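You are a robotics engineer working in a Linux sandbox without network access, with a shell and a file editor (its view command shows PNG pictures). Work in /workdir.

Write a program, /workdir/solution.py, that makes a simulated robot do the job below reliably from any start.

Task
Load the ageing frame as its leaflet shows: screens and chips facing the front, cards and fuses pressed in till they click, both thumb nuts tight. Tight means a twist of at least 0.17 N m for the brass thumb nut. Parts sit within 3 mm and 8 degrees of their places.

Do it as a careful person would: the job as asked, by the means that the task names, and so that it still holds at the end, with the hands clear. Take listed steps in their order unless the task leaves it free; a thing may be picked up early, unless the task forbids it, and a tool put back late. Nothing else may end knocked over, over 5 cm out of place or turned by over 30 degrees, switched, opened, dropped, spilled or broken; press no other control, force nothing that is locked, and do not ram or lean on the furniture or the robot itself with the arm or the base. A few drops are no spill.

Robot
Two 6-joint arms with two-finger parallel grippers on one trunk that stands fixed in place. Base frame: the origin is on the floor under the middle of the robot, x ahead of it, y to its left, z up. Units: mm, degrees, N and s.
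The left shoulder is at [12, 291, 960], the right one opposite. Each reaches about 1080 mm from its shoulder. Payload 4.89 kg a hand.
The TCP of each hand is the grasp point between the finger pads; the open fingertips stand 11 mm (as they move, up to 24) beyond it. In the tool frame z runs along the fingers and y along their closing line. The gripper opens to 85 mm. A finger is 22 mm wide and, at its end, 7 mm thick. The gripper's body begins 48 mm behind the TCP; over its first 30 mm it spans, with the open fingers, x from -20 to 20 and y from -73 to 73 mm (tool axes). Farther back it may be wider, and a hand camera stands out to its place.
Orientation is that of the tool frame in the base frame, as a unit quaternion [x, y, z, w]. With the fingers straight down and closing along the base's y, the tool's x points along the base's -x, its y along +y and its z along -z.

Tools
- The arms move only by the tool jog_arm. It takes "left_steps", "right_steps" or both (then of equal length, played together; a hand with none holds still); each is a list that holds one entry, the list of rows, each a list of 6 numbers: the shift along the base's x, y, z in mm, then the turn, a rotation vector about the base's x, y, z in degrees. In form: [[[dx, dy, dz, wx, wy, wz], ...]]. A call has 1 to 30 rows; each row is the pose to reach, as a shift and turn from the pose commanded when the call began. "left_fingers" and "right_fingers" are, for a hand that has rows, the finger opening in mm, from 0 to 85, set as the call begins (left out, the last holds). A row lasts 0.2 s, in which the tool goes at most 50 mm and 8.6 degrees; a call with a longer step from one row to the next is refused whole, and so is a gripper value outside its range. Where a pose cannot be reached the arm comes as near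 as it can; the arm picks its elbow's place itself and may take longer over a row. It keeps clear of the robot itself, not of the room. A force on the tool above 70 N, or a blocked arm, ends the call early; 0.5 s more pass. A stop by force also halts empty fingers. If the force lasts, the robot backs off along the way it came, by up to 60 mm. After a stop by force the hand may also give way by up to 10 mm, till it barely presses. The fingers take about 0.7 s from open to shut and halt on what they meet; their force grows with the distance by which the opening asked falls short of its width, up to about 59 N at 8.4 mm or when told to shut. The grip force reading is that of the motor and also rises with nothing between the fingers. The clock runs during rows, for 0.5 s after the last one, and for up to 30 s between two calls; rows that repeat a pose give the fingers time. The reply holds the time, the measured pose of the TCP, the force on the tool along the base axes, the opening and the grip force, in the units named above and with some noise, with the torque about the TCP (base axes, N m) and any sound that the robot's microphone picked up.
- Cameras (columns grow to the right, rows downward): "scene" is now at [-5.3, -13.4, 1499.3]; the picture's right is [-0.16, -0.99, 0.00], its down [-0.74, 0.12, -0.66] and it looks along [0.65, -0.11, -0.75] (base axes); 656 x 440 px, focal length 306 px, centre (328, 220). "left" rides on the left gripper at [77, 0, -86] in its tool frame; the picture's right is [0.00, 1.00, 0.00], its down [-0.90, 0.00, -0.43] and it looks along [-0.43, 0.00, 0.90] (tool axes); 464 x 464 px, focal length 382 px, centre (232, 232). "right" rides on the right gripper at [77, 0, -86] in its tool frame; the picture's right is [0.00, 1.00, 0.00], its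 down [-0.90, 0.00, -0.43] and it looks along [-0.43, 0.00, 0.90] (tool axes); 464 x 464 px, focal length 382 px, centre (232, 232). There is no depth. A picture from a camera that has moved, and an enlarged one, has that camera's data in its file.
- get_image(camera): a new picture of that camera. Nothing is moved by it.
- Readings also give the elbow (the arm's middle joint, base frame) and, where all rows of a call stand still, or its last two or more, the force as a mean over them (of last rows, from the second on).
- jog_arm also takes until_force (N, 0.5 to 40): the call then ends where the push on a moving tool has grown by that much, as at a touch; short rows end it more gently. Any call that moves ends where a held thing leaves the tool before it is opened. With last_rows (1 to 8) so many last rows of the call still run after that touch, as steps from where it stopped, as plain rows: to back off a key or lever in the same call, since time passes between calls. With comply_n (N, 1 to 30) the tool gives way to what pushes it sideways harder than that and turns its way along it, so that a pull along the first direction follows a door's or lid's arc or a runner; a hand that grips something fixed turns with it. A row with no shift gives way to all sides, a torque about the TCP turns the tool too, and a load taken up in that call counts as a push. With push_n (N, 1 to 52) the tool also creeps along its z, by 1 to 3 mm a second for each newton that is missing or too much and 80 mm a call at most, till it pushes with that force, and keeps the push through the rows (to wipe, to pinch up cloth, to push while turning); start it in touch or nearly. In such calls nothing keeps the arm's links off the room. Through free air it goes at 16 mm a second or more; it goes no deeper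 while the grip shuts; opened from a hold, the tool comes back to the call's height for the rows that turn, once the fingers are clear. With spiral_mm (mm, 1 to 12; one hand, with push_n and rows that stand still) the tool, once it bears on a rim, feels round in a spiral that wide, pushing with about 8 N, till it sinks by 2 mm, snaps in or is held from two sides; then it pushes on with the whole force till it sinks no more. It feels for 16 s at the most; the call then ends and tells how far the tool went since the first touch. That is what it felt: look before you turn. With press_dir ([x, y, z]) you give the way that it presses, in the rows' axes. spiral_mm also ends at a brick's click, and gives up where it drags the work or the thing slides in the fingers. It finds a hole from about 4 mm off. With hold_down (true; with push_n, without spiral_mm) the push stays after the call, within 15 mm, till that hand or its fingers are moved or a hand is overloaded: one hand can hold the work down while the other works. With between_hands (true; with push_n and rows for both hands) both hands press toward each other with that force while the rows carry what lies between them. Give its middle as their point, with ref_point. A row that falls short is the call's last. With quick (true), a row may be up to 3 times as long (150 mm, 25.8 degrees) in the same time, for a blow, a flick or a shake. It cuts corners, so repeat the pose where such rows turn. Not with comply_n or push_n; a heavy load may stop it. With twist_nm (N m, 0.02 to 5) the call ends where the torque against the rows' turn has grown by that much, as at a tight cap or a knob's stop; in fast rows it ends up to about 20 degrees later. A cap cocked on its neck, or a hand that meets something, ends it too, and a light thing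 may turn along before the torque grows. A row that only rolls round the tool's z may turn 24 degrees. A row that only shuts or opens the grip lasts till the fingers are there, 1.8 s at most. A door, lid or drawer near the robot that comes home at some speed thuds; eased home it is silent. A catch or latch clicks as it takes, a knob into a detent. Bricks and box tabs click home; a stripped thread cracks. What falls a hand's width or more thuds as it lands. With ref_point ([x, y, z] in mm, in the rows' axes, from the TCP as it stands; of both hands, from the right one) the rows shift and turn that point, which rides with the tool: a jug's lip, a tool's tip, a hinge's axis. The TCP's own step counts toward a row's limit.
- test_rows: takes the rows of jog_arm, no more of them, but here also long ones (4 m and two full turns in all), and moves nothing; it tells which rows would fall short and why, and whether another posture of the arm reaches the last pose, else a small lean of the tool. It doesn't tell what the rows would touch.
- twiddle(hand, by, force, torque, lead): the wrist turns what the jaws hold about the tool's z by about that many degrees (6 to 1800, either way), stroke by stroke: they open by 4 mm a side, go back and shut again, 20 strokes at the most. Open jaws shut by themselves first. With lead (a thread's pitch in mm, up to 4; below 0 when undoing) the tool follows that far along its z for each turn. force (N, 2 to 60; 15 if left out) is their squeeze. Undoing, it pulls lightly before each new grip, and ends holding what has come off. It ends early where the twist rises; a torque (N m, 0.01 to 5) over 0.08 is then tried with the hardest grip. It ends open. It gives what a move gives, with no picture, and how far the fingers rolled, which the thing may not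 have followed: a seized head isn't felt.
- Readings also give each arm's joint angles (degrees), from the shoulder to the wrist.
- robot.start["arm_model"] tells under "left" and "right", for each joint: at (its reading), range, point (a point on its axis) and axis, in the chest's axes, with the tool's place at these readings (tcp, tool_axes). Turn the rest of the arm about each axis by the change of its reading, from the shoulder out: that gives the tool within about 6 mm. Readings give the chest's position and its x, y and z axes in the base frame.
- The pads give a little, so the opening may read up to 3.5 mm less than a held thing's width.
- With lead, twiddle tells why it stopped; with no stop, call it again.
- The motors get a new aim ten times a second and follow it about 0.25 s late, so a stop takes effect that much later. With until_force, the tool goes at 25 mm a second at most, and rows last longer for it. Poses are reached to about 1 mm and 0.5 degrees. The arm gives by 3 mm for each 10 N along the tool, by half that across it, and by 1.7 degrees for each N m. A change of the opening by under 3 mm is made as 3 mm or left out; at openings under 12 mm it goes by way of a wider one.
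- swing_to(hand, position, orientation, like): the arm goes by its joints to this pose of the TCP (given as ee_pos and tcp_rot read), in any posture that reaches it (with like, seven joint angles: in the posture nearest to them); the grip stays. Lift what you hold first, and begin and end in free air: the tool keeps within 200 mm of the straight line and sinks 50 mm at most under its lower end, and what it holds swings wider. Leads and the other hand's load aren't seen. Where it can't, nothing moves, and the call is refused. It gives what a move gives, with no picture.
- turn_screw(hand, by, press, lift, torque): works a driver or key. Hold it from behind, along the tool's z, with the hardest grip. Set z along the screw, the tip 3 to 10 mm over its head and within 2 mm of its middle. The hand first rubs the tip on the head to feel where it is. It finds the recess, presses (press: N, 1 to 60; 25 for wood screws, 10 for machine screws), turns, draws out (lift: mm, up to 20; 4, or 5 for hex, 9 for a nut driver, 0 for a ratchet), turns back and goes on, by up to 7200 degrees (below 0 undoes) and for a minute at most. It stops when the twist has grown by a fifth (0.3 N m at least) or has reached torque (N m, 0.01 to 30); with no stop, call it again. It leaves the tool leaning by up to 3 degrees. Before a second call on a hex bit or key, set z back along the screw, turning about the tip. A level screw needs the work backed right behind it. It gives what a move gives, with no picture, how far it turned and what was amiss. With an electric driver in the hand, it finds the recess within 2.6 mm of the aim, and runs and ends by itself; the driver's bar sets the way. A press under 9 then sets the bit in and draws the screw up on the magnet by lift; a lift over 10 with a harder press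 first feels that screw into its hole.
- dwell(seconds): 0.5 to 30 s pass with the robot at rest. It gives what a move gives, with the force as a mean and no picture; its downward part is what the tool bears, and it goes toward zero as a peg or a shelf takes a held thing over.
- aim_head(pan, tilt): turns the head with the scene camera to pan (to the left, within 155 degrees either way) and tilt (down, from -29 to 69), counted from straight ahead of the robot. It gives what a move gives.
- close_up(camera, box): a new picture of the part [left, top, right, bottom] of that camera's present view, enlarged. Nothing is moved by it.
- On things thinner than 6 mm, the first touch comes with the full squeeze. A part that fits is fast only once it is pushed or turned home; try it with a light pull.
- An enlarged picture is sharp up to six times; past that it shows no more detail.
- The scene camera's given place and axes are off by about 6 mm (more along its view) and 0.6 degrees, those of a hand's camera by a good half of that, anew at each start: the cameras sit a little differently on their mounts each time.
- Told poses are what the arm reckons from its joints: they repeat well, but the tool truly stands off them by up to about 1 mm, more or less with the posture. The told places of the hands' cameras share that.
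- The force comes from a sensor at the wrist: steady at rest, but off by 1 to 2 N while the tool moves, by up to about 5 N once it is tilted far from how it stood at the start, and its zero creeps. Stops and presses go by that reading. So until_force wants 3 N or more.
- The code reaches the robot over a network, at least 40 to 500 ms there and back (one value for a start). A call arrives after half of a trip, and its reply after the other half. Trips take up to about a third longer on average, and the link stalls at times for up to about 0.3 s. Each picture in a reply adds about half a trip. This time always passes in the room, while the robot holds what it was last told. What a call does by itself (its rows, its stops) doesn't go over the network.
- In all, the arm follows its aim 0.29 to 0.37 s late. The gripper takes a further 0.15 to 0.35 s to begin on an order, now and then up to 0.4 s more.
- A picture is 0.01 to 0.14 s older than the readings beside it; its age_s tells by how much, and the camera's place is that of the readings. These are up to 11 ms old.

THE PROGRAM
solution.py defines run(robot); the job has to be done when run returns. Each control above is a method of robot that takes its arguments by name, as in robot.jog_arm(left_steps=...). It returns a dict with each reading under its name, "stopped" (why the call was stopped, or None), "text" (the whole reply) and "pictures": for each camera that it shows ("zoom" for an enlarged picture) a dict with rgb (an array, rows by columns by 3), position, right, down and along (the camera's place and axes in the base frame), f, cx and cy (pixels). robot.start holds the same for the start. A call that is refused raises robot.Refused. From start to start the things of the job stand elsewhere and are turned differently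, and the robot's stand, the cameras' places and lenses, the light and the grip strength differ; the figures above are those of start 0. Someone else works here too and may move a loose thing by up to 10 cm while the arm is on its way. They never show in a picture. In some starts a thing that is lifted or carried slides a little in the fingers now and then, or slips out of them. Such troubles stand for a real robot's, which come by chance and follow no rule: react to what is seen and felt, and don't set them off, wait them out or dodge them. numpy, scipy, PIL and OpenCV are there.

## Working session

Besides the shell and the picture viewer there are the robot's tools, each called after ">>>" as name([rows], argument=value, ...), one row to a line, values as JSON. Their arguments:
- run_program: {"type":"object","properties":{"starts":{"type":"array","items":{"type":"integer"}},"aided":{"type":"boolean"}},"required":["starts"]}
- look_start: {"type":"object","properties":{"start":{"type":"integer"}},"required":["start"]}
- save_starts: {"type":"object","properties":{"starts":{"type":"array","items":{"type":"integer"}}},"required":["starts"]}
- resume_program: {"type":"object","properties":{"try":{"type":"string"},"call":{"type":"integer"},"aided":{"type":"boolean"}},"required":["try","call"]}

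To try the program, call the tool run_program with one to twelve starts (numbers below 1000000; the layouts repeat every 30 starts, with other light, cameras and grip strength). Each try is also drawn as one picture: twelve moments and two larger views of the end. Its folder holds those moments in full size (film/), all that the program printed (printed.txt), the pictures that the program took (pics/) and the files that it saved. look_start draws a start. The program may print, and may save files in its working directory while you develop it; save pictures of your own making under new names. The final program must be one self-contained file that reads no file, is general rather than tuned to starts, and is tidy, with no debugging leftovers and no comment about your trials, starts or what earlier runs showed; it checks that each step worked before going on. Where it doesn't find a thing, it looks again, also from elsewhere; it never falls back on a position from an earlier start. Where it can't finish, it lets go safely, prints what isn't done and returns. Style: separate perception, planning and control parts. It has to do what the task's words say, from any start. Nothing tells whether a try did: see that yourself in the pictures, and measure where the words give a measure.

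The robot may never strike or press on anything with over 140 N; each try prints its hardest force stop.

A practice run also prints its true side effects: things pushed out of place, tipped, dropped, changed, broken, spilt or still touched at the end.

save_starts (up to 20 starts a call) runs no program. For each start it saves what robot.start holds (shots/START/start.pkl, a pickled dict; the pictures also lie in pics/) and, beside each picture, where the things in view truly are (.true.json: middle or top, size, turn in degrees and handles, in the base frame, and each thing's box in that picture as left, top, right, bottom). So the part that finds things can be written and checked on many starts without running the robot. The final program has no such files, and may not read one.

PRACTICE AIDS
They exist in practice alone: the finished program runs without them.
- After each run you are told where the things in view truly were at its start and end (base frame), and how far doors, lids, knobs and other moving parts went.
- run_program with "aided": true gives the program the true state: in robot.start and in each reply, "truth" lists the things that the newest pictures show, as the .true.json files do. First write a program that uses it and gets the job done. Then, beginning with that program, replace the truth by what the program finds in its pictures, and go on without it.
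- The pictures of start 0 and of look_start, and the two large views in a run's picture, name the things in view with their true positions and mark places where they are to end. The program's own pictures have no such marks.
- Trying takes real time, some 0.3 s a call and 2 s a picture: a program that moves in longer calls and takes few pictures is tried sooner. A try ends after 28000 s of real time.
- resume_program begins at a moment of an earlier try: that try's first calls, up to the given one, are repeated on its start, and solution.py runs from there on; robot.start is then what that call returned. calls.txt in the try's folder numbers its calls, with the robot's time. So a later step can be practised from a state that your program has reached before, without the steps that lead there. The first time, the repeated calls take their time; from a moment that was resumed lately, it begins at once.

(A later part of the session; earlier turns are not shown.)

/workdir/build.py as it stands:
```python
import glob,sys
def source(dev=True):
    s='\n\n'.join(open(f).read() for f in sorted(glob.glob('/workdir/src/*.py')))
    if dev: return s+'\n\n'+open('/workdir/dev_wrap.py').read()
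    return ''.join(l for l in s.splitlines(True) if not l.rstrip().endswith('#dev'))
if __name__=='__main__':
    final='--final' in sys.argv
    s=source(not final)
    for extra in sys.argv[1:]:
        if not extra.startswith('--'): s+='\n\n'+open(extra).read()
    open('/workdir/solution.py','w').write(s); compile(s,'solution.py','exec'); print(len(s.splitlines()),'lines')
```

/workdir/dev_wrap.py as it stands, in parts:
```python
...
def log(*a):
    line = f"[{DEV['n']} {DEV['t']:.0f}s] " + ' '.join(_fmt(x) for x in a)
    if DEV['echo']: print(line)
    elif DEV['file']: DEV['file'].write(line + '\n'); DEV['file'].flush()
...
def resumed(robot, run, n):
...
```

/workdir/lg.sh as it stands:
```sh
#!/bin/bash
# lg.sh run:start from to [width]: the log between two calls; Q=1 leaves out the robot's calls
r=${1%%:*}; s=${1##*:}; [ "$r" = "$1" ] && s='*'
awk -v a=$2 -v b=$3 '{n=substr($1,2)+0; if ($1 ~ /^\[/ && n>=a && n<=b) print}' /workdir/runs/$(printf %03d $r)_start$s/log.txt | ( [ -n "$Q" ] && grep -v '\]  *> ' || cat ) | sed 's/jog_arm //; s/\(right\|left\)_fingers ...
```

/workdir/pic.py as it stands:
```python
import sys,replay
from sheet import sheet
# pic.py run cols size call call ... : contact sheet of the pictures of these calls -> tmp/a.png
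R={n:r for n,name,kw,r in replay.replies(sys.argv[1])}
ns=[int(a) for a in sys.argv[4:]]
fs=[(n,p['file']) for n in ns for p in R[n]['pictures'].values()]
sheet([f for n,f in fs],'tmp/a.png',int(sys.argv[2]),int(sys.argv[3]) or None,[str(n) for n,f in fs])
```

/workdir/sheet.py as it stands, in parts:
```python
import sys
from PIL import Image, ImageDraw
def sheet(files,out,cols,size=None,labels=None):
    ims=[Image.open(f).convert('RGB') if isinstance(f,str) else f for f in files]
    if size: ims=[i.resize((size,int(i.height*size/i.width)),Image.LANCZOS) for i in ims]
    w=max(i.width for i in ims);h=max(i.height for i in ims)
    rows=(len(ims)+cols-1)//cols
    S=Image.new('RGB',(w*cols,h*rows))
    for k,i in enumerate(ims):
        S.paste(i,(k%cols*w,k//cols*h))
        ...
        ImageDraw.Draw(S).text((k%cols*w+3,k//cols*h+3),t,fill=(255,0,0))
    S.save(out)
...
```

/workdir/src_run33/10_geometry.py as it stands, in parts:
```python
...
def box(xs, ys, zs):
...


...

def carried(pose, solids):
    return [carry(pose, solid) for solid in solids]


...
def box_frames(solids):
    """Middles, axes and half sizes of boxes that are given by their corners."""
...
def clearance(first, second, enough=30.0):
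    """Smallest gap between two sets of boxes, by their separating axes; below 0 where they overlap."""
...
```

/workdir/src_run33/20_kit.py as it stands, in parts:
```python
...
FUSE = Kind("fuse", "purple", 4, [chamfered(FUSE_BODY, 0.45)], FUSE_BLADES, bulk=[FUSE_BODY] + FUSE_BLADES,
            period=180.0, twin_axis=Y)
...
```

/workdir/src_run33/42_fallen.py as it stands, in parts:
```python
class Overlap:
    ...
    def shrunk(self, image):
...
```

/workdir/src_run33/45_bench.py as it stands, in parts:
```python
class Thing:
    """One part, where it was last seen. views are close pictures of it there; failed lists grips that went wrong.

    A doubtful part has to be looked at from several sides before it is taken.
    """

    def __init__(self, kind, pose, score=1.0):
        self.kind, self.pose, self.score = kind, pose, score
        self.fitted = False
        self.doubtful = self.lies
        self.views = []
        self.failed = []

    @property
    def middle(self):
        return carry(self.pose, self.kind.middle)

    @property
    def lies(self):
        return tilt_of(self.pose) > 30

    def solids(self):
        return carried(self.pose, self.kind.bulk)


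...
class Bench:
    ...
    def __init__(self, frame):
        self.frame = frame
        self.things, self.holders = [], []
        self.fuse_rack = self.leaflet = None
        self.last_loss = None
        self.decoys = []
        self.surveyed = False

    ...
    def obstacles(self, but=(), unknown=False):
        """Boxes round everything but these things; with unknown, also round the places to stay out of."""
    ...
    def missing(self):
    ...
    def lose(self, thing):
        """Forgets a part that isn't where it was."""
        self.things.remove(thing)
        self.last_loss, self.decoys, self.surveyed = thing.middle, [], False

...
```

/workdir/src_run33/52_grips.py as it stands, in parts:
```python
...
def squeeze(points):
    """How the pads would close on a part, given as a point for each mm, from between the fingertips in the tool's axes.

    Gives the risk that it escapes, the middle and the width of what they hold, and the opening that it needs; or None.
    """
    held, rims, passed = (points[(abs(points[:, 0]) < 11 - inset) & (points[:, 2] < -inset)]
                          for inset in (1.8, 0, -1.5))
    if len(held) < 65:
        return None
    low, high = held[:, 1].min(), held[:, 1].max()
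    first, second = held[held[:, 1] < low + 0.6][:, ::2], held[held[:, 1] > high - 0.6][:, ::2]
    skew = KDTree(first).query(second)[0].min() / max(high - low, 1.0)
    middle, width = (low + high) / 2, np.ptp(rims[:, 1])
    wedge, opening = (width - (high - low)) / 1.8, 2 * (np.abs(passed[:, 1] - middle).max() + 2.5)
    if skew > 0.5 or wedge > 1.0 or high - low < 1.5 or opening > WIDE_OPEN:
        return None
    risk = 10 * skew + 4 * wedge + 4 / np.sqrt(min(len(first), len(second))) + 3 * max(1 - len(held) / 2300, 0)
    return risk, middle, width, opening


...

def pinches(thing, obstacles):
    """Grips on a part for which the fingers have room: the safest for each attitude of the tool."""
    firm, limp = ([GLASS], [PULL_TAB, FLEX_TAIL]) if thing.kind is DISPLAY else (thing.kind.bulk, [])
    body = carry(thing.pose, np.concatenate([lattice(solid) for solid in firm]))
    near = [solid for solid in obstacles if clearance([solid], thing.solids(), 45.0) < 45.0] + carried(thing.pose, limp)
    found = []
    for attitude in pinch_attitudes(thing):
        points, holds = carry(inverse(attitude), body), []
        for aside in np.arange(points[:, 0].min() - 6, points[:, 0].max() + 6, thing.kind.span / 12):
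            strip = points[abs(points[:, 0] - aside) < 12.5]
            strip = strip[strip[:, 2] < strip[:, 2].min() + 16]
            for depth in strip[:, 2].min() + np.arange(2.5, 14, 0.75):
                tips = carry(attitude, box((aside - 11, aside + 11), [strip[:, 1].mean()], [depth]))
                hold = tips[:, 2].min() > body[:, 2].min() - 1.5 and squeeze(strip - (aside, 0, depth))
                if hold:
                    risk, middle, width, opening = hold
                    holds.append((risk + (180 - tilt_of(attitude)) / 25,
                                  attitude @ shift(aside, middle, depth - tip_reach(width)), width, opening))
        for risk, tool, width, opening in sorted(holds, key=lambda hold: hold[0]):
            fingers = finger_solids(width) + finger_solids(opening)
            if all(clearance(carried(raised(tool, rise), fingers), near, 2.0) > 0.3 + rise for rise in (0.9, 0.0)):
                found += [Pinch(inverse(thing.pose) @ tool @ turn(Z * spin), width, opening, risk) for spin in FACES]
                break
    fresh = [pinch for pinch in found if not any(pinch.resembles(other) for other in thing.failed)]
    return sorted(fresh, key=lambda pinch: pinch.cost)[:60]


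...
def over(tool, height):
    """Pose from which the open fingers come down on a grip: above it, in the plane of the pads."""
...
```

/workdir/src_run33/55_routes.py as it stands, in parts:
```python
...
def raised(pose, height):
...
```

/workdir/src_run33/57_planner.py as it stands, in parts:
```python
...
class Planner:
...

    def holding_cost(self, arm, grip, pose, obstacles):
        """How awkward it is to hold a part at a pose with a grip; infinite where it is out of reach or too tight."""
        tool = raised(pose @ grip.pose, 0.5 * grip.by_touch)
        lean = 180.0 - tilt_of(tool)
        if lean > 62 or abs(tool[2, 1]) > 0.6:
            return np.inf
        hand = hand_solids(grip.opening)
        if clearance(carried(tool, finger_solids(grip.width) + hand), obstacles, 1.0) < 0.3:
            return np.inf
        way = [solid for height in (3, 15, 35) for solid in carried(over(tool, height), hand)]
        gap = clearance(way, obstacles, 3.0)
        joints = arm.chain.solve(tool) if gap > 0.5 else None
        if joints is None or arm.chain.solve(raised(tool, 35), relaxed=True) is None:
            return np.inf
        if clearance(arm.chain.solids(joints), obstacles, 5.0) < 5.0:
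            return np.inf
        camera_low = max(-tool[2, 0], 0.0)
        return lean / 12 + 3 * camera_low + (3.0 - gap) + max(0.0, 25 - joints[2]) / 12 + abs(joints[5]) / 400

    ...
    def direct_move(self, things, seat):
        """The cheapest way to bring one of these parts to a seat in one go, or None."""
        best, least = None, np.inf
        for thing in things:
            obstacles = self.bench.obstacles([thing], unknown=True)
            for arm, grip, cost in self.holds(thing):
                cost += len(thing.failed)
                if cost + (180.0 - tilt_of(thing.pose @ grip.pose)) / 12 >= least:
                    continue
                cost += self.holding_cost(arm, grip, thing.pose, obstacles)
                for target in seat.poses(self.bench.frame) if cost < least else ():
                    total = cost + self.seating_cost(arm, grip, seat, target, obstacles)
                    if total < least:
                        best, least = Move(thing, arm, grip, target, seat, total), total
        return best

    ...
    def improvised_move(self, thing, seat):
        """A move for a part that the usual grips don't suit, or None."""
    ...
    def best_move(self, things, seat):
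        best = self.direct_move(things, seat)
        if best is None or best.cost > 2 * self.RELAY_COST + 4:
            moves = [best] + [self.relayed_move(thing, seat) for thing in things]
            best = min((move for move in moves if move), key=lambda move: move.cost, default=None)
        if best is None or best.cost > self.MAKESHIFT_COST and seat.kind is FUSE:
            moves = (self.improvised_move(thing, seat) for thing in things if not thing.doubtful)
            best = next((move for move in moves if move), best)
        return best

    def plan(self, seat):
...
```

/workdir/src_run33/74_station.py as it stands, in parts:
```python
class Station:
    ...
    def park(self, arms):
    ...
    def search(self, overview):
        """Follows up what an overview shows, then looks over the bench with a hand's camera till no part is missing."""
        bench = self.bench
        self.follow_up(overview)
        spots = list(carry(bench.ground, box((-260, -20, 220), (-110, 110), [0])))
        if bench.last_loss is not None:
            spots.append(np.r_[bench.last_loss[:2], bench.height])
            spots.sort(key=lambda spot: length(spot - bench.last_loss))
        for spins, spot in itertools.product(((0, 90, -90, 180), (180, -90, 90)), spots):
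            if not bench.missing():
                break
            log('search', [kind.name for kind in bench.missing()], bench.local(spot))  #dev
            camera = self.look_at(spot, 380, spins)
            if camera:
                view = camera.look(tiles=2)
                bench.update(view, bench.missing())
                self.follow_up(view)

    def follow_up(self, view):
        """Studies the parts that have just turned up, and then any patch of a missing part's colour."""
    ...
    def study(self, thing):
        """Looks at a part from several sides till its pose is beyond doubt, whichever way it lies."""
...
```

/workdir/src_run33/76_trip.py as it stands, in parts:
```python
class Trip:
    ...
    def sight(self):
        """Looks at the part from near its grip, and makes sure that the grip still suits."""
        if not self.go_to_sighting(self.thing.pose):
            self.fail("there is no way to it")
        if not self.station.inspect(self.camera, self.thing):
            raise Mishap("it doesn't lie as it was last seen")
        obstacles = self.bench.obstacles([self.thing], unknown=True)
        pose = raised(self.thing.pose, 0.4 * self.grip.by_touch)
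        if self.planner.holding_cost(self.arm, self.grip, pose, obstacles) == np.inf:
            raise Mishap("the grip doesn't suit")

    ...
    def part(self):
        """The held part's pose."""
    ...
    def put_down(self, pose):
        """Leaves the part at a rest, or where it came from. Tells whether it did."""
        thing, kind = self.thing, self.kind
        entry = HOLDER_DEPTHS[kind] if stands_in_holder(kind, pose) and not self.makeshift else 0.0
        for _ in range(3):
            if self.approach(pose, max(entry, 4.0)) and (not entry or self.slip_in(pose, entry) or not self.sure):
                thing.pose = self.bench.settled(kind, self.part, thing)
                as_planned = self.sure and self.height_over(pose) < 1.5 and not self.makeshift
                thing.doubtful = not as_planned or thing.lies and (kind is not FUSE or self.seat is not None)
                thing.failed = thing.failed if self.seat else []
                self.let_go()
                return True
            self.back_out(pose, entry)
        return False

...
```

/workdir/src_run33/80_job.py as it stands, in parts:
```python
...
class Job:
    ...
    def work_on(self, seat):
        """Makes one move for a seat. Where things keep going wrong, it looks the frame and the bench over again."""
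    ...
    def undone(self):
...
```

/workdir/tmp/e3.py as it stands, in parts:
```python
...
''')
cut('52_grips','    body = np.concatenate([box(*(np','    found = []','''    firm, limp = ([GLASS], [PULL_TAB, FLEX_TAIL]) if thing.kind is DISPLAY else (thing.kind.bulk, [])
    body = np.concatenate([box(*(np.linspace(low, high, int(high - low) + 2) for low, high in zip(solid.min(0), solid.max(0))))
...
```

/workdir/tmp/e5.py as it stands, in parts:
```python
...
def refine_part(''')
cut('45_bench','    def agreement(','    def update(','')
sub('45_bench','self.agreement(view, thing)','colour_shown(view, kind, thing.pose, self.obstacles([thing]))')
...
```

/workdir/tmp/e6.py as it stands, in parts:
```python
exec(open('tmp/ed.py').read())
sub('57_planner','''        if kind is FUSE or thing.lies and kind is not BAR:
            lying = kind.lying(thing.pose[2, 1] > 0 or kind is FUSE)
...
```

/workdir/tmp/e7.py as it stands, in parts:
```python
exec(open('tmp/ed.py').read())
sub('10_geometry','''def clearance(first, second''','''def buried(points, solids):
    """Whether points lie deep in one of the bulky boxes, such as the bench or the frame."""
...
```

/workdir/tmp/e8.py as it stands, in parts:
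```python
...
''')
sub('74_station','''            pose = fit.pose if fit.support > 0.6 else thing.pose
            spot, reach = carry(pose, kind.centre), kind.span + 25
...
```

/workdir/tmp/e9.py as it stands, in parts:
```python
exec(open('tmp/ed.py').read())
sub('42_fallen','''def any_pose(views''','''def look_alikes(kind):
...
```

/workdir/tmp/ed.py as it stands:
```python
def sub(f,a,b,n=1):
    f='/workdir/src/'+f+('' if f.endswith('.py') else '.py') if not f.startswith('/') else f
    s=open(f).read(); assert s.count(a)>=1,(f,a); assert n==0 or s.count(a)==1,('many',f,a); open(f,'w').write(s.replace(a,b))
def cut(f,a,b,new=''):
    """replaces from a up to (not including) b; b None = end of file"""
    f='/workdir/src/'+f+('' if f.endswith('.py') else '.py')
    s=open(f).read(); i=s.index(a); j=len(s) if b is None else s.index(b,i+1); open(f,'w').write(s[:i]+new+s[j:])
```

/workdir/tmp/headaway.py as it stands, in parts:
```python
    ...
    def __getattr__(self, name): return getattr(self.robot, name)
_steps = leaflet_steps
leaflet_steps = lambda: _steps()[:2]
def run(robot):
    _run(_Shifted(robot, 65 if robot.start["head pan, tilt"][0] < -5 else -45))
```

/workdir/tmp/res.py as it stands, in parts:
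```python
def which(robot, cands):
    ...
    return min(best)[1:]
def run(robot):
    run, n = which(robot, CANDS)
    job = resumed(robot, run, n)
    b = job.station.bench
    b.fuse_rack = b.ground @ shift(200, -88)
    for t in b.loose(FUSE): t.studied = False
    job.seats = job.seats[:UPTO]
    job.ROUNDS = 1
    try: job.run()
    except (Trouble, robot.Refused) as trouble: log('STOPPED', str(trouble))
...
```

```bash
cd /workdir && Q=1 ./lg.sh 33:123 1000 1166 170 | grep -v "settle\|as taken\|slid\|above\|contact\|any pose\|search\|in hand\|facing" | sed 's/display/d/' | cut -c1-140 | awk '!s[$3 $4 $5 $6]++' | head -40; python3 pic.py 33:123 3 400 1056 1062 1159
```

```text
[1000 2768s] found d [-264.32 -112.52 30. ] -44.15 0.47 score 0.66 0.27
[1000 2768s] found d [-266.08 -102.97 30.1 ] -45 0.37 score 0.59 0.81
[1004 2781s] study d 2 [-232.4 -132.11 -22.93 -32.56 0.51 4.04] 0.75 182 (([ 0.8 0. -0.2], 120, 33, (744, 797)))
[1006 2793s] study d 3 [-231.64 -130.74 -23.73 -30.61 -0.28 3.48] 0.75 305 (([ 0.3 -0.4 -0.3], 120, 31, (744, 797)))
[1009 2813s] study d 4 [-231.58 -130.72 -23.76 -30.56 -0.31 3.44] 0.75 322 (([ 0.3 -0.4 -0.3], 120, 31, (744, 797)))
[1009 2813s] MOVE d 1 seat right ((2, 0, 38), 0, 0, 5.50, , ) 0.52 from [-239.15 -68.61 -23.88 2.68 -0.02 -0.03]
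[1011 2848s] inspect d 0 [-239.08 -70.44 -23.87 0.73 -0.22 0.19] moved [-1.25 -1.34 0. -1.53 1.23 0.21] 0.92 145
[1016 2860s] take -0.19 2 [ 0.24 0.45 -0.29] [-0.09 0.13 0.08]
[1027 2883s] lies at [ 0.39 0.3 0.46 0.1 -0.09 -0.09]
[1031 2894s] seated [ 60.59 -19.98 6.01 0.36 -0.82 0.18] 0.97 ()
[1031 2894s] DONE d 1 2
[1031 2894s] MOVE d 2 seat right ((2, 0, 38), 0, 0, 5.50, , ) 0.59 from [-239.2 -34.17 -23.84 3.19 -0.03 -0.03]
[1033 2928s] inspect d 0 [-239.13 -36.29 -23.87 0.74 -0.23 0.15] moved [-1.45 -1.55 -0.04 -1.88 1.59 0.18] 0.90 145
[1040 2943s] take 0.16 2 [-0.64 0.29 0.17] [-0.1 0.12 -0.14]
[1050 2965s] lies at [-0.19 0.14 0.3 0.09 -0. -0.08]
[1054 2975s] seated [-76.04 -20.88 6. 0.1 -0.26 0.19] 0.93 ()
[1054 2975s] DONE d 2 1
[1054 2975s] MOVE d 3 (rest, [-239.08 -70.44 -23.73 0. 0. -0. ]) right (pinch, 2.30, 7.30, 3.32) 10.13 from [-239.42 -103.11 -23.91 2.1 -0.0
[1056 3008s] inspect d 0 [-241.72 -106.15 -23.9 2.17 -0.01 1.07] moved [-3.78 -0.53 0.01 0.03 -0.06 1.09] 0 45
[1060 3008s] found d [-266.02 -102.74 30.14] -44.94 1.74 score 0.75 0.95
[1060 3008s] MISHAP d 3 it doesn't lie as it was last seen
[1062 3035s] inspect d 4 [-231.44 -130.56 -23.58 -30.6 -0.3 3.35] moved [ 0.21 0.01 0. -0.04 0.02 -0.09] 0.95 188
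[1062 3035s] together [ 0.23 -0.13 -0.43 -0.21 -0.15 -0.06] 0.88 515
[1067 3048s] take -2.88 65.90 [-0.37 -0.15 -0.99] [ 0.18 -0.32 0.16]
[1075 3060s] found d [-272.93 -110.56 30. ] -44.59 0.31 score 0.70 0.25
[1079 3072s] study d 2 [-242.25 -132.58 -23. -33.15 0.79 4.07] 0.77 183 (([0.7 0.1 0.2], 120, 33, (744, 797)))
[1081 3085s] study d 3 [-241.46 -130.53 -24.23 -30.22 -0.27 3.38] 0.81 320 (([ 0.2 -0.6 0.1], 120, 30, (744, 797)))
[1081 3085s] trace d [-243.21 -84.52 -11.91]
[1085 3105s] study d 2 [-225.15 -64.75 -65.91 0. 0. 45.04] 0 0 ()
[1087 3116s] study d 3 [-225.15 -64.75 -65.91 0. 0. 45.04] 0 0 ()
[1157 3212s] MOVE d 3 seat right ((2, 0, 38), 0, 0, 5.50, , ) 2.82 from [-241.46 -130.53 -22.89 -30.22 -0.27 3.38]
[1159 3219s] inspect d 3 [-240.74 -130.25 -22.85 -29.98 -0.67 3.76] moved [ 0.7 -0.3 0.04 -0.02 -0.37 0.47] 0.87 206
[1159 3219s] together [ 0.1 -0.16 -0.78 0.18 0.09 0.26] 0.80 516
[1163 3228s] take 6.70 13.20 [-0.14 -0.21 7.87] [-0.08 0.14 -0.26]
[1165 3232s] MISHAP d 3 the fingers didn't get hold of it
```

View /workdir/tmp/a.png

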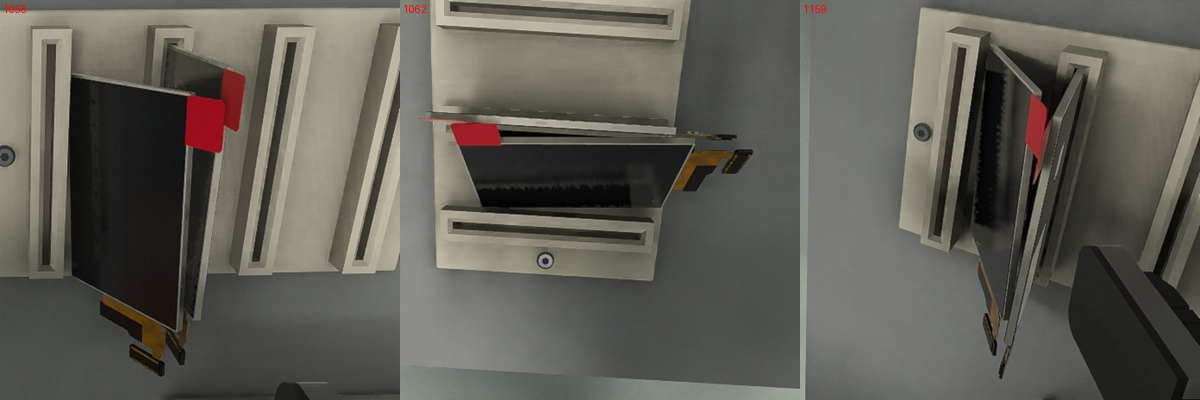

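```bash
cd /workdir && sed -n 47,90p dev_wrap.py | cut -c1-200 && python3 - <<'E'
exec(open('tmp/ed.py').read())
sub('45_bench','''    A doubtful part has to be looked at from several sides before it is taken.
''','''    A doubtful part has to be looked at from several sides before it is taken. At a cramped one the fingers may
    brush what stands round it.
''')
sub('45_bench','''        self.fitted = False
''','''        self.fitted = self.cramped = False
''')
sub('45_bench','''        self.things, self.holders = [], []
''','''        self.things, self.lost, self.holders = [], [], []
''')
sub('45_bench','''        """Forgets a part that isn't where it was."""
        self.things.remove(thing)
''','''        """Gives up a part that isn't where it was, but keeps that place in mind."""
        self.things.remove(thing)
        self.lost.append(Thing(thing.kind, thing.pose))
''')
sub('74_station','''        """Follows up what an overview shows, then looks over the bench with a hand's camera till no part is missing."""
        bench = self.bench
        self.follow_up(overview)
''','''        """Looks for missing parts with a hand's camera: at what an overview shows, where they were, then all over."""
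        bench = self.bench
        self.follow_up(overview)
        while bench.lost:
            thing = bench.lost.pop()
            if thing.kind in bench.missing():
                bench.things.append(thing)
                self.study(thing)
''')
sub('10_geometry','''def carried(pose, solids):''','''def shrunk(solid, size):
    """A box with each face set in by a size, or as far as it goes."""
    (middle,), (axes,), (half,) = box_frames([solid])
    return middle + box(*np.maximum(half - size, 0.1)[:, None] * (-1, 1)) @ axes


def carried(pose, solids):''')
sub('57_planner','''    def holding_cost(self''','''    def obstacles(self, thing):
        """What the hand has to stay clear of when it handles a part."""
        solids = self.bench.obstacles([thing], unknown=True)
        if not thing.cramped:
            return solids
        near = [clearance([solid], thing.solids(), 45.0) < 45.0 and solid[:, 2].max() > thing.middle[2] for solid in solids]
        return [shrunk(solid, 2.0) if is_near else solid for solid, is_near in zip(solids, near)]

    def holding_cost(self''')
s=open('src/57_planner.py').read()
head,tail=s.split('    def holding_cost(self',1)
tail=tail.replace('self.bench.obstacles([thing], unknown=True)','self.obstacles(thing)').replace('bench.obstacles([thing], unknown=True)','self.obstacles(thing)')
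open('src/57_planner.py','w').write(head+'    def holding_cost(self'+tail)
sub('76_trip','''        obstacles = self.bench.obstacles([self.thing], unknown=True)
        pose = raised(self.thing.pose, 0.4 * self.grip.by_touch)
        if self.planner.holding_cost(self.arm, self.grip, pose, obstacles) == np.inf:''','''        pose = raised(self.thing.pose, 0.4 * self.grip.by_touch)
        if self.planner.holding_cost(self.arm, self.grip, pose, self.planner.obstacles(self.thing)) == np.inf:''')
sub('57_planner','''        if best is None or best.cost > self.MAKESHIFT_COST and seat.kind is FUSE:
            moves = (self.improvised_move(thing, seat) for thing in things if not thing.doubtful)
            best = next((move for move in moves if move), best)
        return best
''','''        studied = [thing for thing in things if not thing.doubtful]
        if best is None or best.cost > self.MAKESHIFT_COST and seat.kind is FUSE:
            moves = (self.improvised_move(thing, seat) for thing in studied)
            best = next((move for move in moves if move), best)
        if best is None and not all(thing.cramped for thing in studied):
            for thing in studied:
                thing.cramped = True
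            return self.best_move(studied, seat)
        return best
''')
sub('76_trip','''                thing.failed = thing.failed if self.seat else []
''','''                thing.failed, thing.cramped = thing.failed if self.seat else [], False
''')
E
grep -n "self.obstacles(thing)" src/57_planner.py | cut -c1-150; grep -n "def shrunk" src/*.py
cat >> dev_wrap.py <<'E'
Thing.cramped = False
E
python3 build.py; timeout 550 python3 tmp/t46.py 33:126,847,DISPLAY 33:127,1002,DISPLAY 33:122,226,DRIVER_CARD 30:93,597,BAR 30:92,984,BAR 2>&1 | grep -- '->\|Error\|line' | cut -c1-330
```

```text
def dump_state(job):
    st, b = job.station, job.station.bench
    if not DEV['file'] or b is None: return
    state = dict(frame=b.frame, rack=b.fuse_rack, leaflet=b.leaflet, holders=[(k.name, p) for k, p in b.holders], surveyed=b.surveyed,
                 things=[(t.kind.name, t.pose, t.fitted, not t.doubtful) for t in b.things],
                 seats=[None if s.thing is None else b.things.index(s.thing) for s in job.seats],
                 cams=[(c.mount, c.seat) for c in [st.scene] + list(st.cameras.values())], bias=[a.bias for a in st.arms])
    with open('states.pkl', 'ab') as f: pickle.dump((DEV['n'], state), f)
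def states_of(run):
    import glob
    r, _, s = str(run).partition(':'); out = {}
    with open(glob.glob(f'/workdir/runs/{int(r):03d}_start{s or "*"}')[0] + '/states.pkl', 'rb') as f:
        while True:
            try: n, state = pickle.load(f); out[n] = state
            except EOFError: return out
def load_state(job, run, n):
    states = states_of(run); state = states[max(k for k in states if k <= n)]
    st = job.station; kinds = {k.name: k for k in KINDS}
    b = st.bench = Bench(state['frame']); st.planner = Planner(b, st.arms)
    b.fuse_rack, b.leaflet, b.surveyed = state['rack'], state['leaflet'], state['surveyed']
    b.holders = [(kinds[k], p) for k, p in state['holders']]
    for k, p, fitted, studied in state['things']:
        t = Thing(kinds[k], p); t.fitted, t.doubtful = fitted, t.lies and not studied; b.things.append(t)
    for s, k in zip(job.seats, state['seats']): s.thing = None if k is None else b.things[k]
    for c, (mount, seat) in zip([st.scene] + list(st.cameras.values()), state['cams']): c.mount, c.seat = mount, seat
    for a, bias in zip(st.arms, state['bias']): a.bias = bias
def resumed(robot, run, n):
    import glob, json
    from PIL import Image
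    r, _, s = str(run).partition(':'); folder = glob.glob(f'/workdir/runs/{int(r):03d}_start{s or "*"}')[0]
    first = pickle.load(open(folder + '/replies.pkl', 'rb'))[3]
    start = dict(first)
    with open(folder + '/replies.pkl', 'rb') as f:
        while True:
            k, _, _, rep = pickle.load(f); start.update(rep)
            if k >= n: break
    start.update({k: v for k, v in robot.start.items() if k not in ('pictures', 'arm_model')})
    start['pictures'] = {k: dict(p, rgb=np.full((440, 656, 3) if k == 'scene' else (464, 464, 3), 128, np.uint8)) for k, p in first['pictures'].items()}
    robot = Logged(robot, n); robot.start = start
    job = Job(robot); load_state(job, run, n)
    return job
62:            obstacles = self.obstacles(thing)
104:        fixed = self.obstacles(thing)
110:        obstacles, holds = self.obstacles(thing), self.holds(thing, improvised)
131:        obstacles = self.obstacles(thing)
153:        improvised = pinches(thing, self.obstacles(thing))
205:        obstacles = self.obstacles(thing)
src/10_geometry.py:107:def shrunk(solid, size):
src/42_fallen.py:20:    def shrunk(self, image):
2668 lines
33:126 display 3 -> (None, array([-43.14, -53.67,   0.75, -28.15,   0.97,  -2.41]), array([-239.53, -137.9 ,  -23.31,    0.  ,    0.  ,    0.  ]), '(pinch, 2.30, 7.30, 4.65)', np.float64(14.923260246418044), False)
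33:127 display 1 -> (None, array([-83.37, -52.15,   1.12, -44.14,   4.47,  -9.46]), array([-239.03, -138.09,  -23.84,    0.  ,    0.  ,   -0.  ]), '((0.00, 0.75, 46.00), -90, 45, 3, touch, )', np.float64(17.435754454208784), False)
33:122 driver card 4 -> None
30:93 clamp bar -> None
30:92 clamp bar -> (None, array([-7.46, 81.41,  0.54, -4.12, -0.01, -0.14]), array([  0., 145., -28.,   0.,   0.,   0.]), '(pinch, 16.00, 21.00, 4.15)', np.float64(15.930610183081434), False)
```

```bash
cd /workdir && python3 - <<'E'
exec(open('tmp/ed.py').read())
sub('10_geometry','def shrunk(solid, size)','def inset(solid, size)')
cut('57_planner','        near = [clearance([solid], thing.solids(), 45.0)','    def holding_cost','''        return [inset(solid, 2.0) if solid[:, 2].max() > thing.middle[2] and is_near(solid, thing) else solid
                for solid in solids]

''')
sub('52_grips','''def pinches(thing, obstacles):''','''def is_near(solid, thing):
    """Whether a solid may be in the way of fingers that take a part."""
    return clearance([solid], thing.solids(), 45.0) < 45.0


def pinches(thing, obstacles):''')
sub('52_grips','if clearance([solid], thing.solids(), 45.0) < 45.0] + carried','if is_near(solid, thing)] + carried')
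sub('52_grips','''(abs(points[:, 0]) < 11 - inset) & (points[:, 2] < -inset)]
                          for inset in''','''(abs(points[:, 0]) < 11 - rim) & (points[:, 2] < -rim)]
                          for rim in''')
s=open('tmp/res.py').read()
open('tmp/res2.py','w').write(s[:s.index('def run(robot):')]+'''
_steps = leaflet_steps
leaflet_steps = lambda: [s for s in _steps() if s.name != 'thumb nut 2']
def run(robot):
    run, n = which(robot, CANDS)
    job = resumed(robot, run, n); st = job.station
    kind = job.undone()[0].kind
    for seat in [s for s in job.undone() if s.kind is kind]:
        try:
            while not seat.thing: job.work_on(seat)
            log('DONE', seat.name, seat.moves)
        except Trouble as t: log('FAILED', seat.name, str(t)); break
    st.park(st.arms)
CANDS = [('33:126', 847), ('33:127', 1002), ('33:123', 1054), ('30:92', 984)]
''')
E
python3 build.py tmp/res2.py; for a in "33_start126 847" "33_start127 1002" "33_start123 1054" "30_start92 984"; do set -- $a; grep -E "^ *$2[^0-9]" runs/0$1/calls.txt | cut -c1-100; done
```

```text
2703 lines
847 2217.3 s close_up
1002 2793.3 s close_up
1054 2975.4 s close_up
984 2228.8 s close_up
```

>>> resume_program(try="033_start126", call=847, aided=true)

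```text
start 126: the program ran to its end; ended at 2366 s after 57 calls; force stops 0; side effects: none; picture: runs/034_start126/film.png
truly, at the start (base frame, mm): brown module cradle middle [518.0, 24.0, 766.0], turned -45.0 degrees; burn-in display middle [387.0, -85.0, 774.0], turned -45.0 degrees; brown module cradle middle [520.0, 86.0, 766.0], turned -49.0 degrees; burn-in display middle [411.0, -61.0, 774.0], turned -45.0 degrees; brown module cradle middle [570.0, 113.0, 766.0], turned -51.0 degrees; burn-in display middle [435.0, -37.0, 774.0], turned -45.0 degrees; brown module cradle middle [645.0, 258.0, 766.0], turned -146.0 degrees; burn-in display middle [460.0, -13.0, 774.0], turned -45.0 degrees; red clamp bar middle [736.0, -41.0, 744.0], turned -42.0 degrees; green driver card middle [812.0, -288.0, 766.0], turned -45.0 degrees; purple blade fuse middle [716.0, -366.0, 755.0], turned -45.0 degrees; green driver card middle [836.0, -264.0, 766.0], turned -45.0 degrees; purple blade fuse middle [740.0, -342.0, 755.0], turned -45.0 degrees; green driver card middle [884.0, -216.0, 766.0], turned -45.0 degrees; purple blade fuse middle [764.0, -318.0, 755.0], turned -45.0 degrees; green driver card middle [909.0, -192.0, 766.0], turned -45.0 degrees
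truly, at the end (base frame, mm): brown module cradle middle [586.0, -116.0, 794.0], turned -45.0 degrees; burn-in display middle [684.0, -213.0, 804.0], turned -45.0 degrees; brown module cradle middle [683.0, -213.0, 794.0], turned -45.0 degrees; burn-in display middle [650.0, -247.0, 804.0], turned -45.0 degrees; brown module cradle middle [649.0, -247.0, 794.0], turned -45.0 degrees; burn-in display middle [588.0, -115.0, 804.0], turned -45.0 degrees; brown module cradle middle [552.0, -150.0, 794.0], turned -45.0 degrees; burn-in display middle [553.0, -150.0, 804.0], turned -45.0 degrees; red clamp bar middle [694.0, -105.0, 817.0], turned -45.0 degrees; purple blade fuse middle [736.0, -205.0, 779.0], turned 135.0 degrees; green driver card middle [702.0, -114.0, 790.0], turned -45.0 degrees; purple blade fuse middle [674.0, -142.0, 779.0], turned 135.0 degrees; purple blade fuse middle [643.0, -111.0, 779.0], turned -45.0 degrees; green driver card middle [671.0, -83.0, 790.0], turned -45.0 degrees; green driver card middle [764.0, -176.0, 790.0], turned -45.0 degrees; blue pattern card middle [631.0, -43.0, 790.0], turned -45.0 degrees
```

>>> resume_program(try="033_start127", call=1002, aided=true)

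```text
start 127: the program ran to its end; ended at 3186 s after 88 calls; force stops 0; side effects: none; picture: runs/035_start127/film.png
truly, at the start (base frame, mm): brown module cradle middle [490.0, 26.0, 766.0], turned -44.0 degrees; burn-in display middle [387.0, -85.0, 774.0], turned -45.0 degrees; brown module cradle middle [513.0, 70.0, 766.0], turned -44.0 degrees; burn-in display middle [411.0, -61.0, 774.0], turned -45.0 degrees; brown module cradle middle [557.0, 116.0, 766.0], turned -60.0 degrees; burn-in display middle [435.0, -37.0, 774.0], turned -45.0 degrees; brown module cradle middle [621.0, 196.0, 766.0], turned 19.0 degrees; burn-in display middle [460.0, -13.0, 774.0], turned -45.0 degrees; red clamp bar middle [758.0, -19.0, 744.0], turned -41.0 degrees; purple blade fuse middle [738.0, -421.0, 743.0], turned 74.0 degrees; green driver card middle [812.0, -288.0, 766.0], turned -45.0 degrees; purple blade fuse middle [617.0, -379.0, 743.0], turned 92.0 degrees; green driver card middle [836.0, -264.0, 766.0], turned -45.0 degrees; purple blade fuse middle [740.0, -342.0, 755.0], turned -45.0 degrees; green driver card middle [884.0, -216.0, 766.0], turned -45.0 degrees; purple blade fuse middle [764.0, -318.0, 755.0], turned -45.0 degrees
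truly, at the end (base frame, mm): brown module cradle middle [552.0, -151.0, 794.0], turned -45.0 degrees; burn-in display middle [579.0, -116.0, 782.0], turned -64.0 degrees; brown module cradle middle [598.0, -109.0, 794.0], turned -59.0 degrees; burn-in display middle [683.0, -213.0, 804.0], turned -45.0 degrees; brown module cradle middle [648.0, -247.0, 794.0], turned -45.0 degrees; burn-in display middle [435.0, -37.0, 774.0], turned -45.0 degrees; brown module cradle middle [682.0, -213.0, 794.0], turned -45.0 degrees; burn-in display middle [460.0, -13.0, 774.0], turned -45.0 degrees; red clamp bar middle [694.0, -105.0, 817.0], turned -45.0 degrees; purple blade fuse middle [674.0, -143.0, 779.0], turned 135.0 degrees; green driver card middle [702.0, -114.0, 790.0], turned -45.0 degrees; green driver card middle [733.0, -145.0, 790.0], turned -45.0 degrees; purple blade fuse middle [736.0, -205.0, 779.0], turned -45.0 degrees; green driver card middle [764.0, -176.0, 790.0], turned -45.0 degrees; purple blade fuse middle [643.0, -111.0, 780.0], turned -45.0 degrees; green driver card middle [671.0, -83.0, 790.0], turned -45.0 degrees
display 1: it slipped out of the fingers
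display 1: the fingers didn't get hold of it
```

>>> resume_program(try="033_start123", call=1054, aided=true)

```text
start 123: the program ran to its end; ended at 3641 s after 200 calls; force stops 0; side effects: none; picture: runs/036_start123/film.png
truly, at the start (base frame, mm): brown module cradle middle [531.0, 3.0, 766.0], turned 134.0 degrees; burn-in display middle [423.0, -120.0, 774.0], turned -45.0 degrees; brown module cradle middle [576.0, 42.0, 766.0], turned 138.0 degrees; burn-in display middle [447.0, -96.0, 774.0], turned -45.0 degrees; brown module cradle middle [395.0, -37.0, 766.0], turned 36.0 degrees; burn-in display middle [471.0, -72.0, 774.0], turned -45.0 degrees; brown module cradle middle [610.0, 126.0, 766.0], turned -58.0 degrees; burn-in display middle [495.0, -48.0, 774.0], turned -45.0 degrees; red clamp bar middle [773.0, -39.0, 744.0], turned 139.0 degrees; purple blade fuse middle [728.0, -425.0, 755.0], turned -45.0 degrees; green driver card middle [848.0, -323.0, 766.0], turned -45.0 degrees; purple blade fuse middle [784.0, -460.0, 743.0], turned 64.0 degrees; green driver card middle [872.0, -299.0, 766.0], turned -45.0 degrees; purple blade fuse middle [781.0, -402.0, 745.0], turned 169.0 degrees; green driver card middle [920.0, -251.0, 766.0], turned -45.0 degrees; purple blade fuse middle [800.0, -353.0, 755.0], turned -45.0 degrees
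truly, at the end (base frame, mm): brown module cradle middle [621.0, -152.0, 794.0], turned -45.0 degrees; burn-in display middle [588.0, -186.0, 804.0], turned -45.0 degrees; brown module cradle middle [684.0, -282.0, 794.0], turned -45.0 degrees; burn-in display middle [685.0, -282.0, 804.0], turned -45.0 degrees; brown module cradle middle [587.0, -186.0, 794.0], turned -45.0 degrees; burn-in display middle [718.0, -248.0, 804.0], turned -45.0 degrees; brown module cradle middle [718.0, -248.0, 794.0], turned -45.0 degrees; burn-in display middle [621.0, -152.0, 804.0], turned -45.0 degrees; red clamp bar middle [729.0, -140.0, 817.0], turned 135.0 degrees; purple blade fuse middle [772.0, -240.0, 779.0], turned 135.0 degrees; green driver card middle [769.0, -180.0, 790.0], turned -45.0 degrees; purple blade fuse middle [709.0, -178.0, 779.0], turned -45.0 degrees; green driver card middle [800.0, -212.0, 790.0], turned -45.0 degrees; blue pattern card middle [667.0, -79.0, 790.0], turned -45.0 degrees; brass thumb nut middle [635.0, -47.0, 828.0], turned -30.0 degrees; brass thumb nut middle [642.0, -362.0, 747.0], turned -41.0 degrees
display 3: it doesn't lie as it was last seen
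display 3: it slipped out of the fingers
display 3: the grip doesn't suit
display 4: it doesn't lie as it was last seen
```

```bash
cd /workdir; ls; python3 build.py --final; wc -l solution.py; awk 'length($0)>120' solution.py | wc -l; grep -n "log(\|#dev\|dump_state\|truth" solution.py | head
```

```text
build.py
dev.py
dev_wrap.py
grab.py
lg.sh
lib0.py
m1.py
m2.py
m3.py
m4.py
m5.py
m6.py
off.py
pic.py
pics
replay.py
rsheet.py
runs
sheet.py
shots
solution.py
src
src_run19
src_run21
src_run24
src_run26
src_run27
src_run29
src_run31
src_run33
start0
tmp
2541 lines
2541 solution.py
0
396:        return np.log(rgb.mean(2) + 10) * (1 if name == "light" else -1)
866:    steps = np.log(ndimage.maximum_filter1d(np.abs(np.median(levels[4:] - levels[:-4], axis=1)), 3) / 0.06 + 0.33)
```

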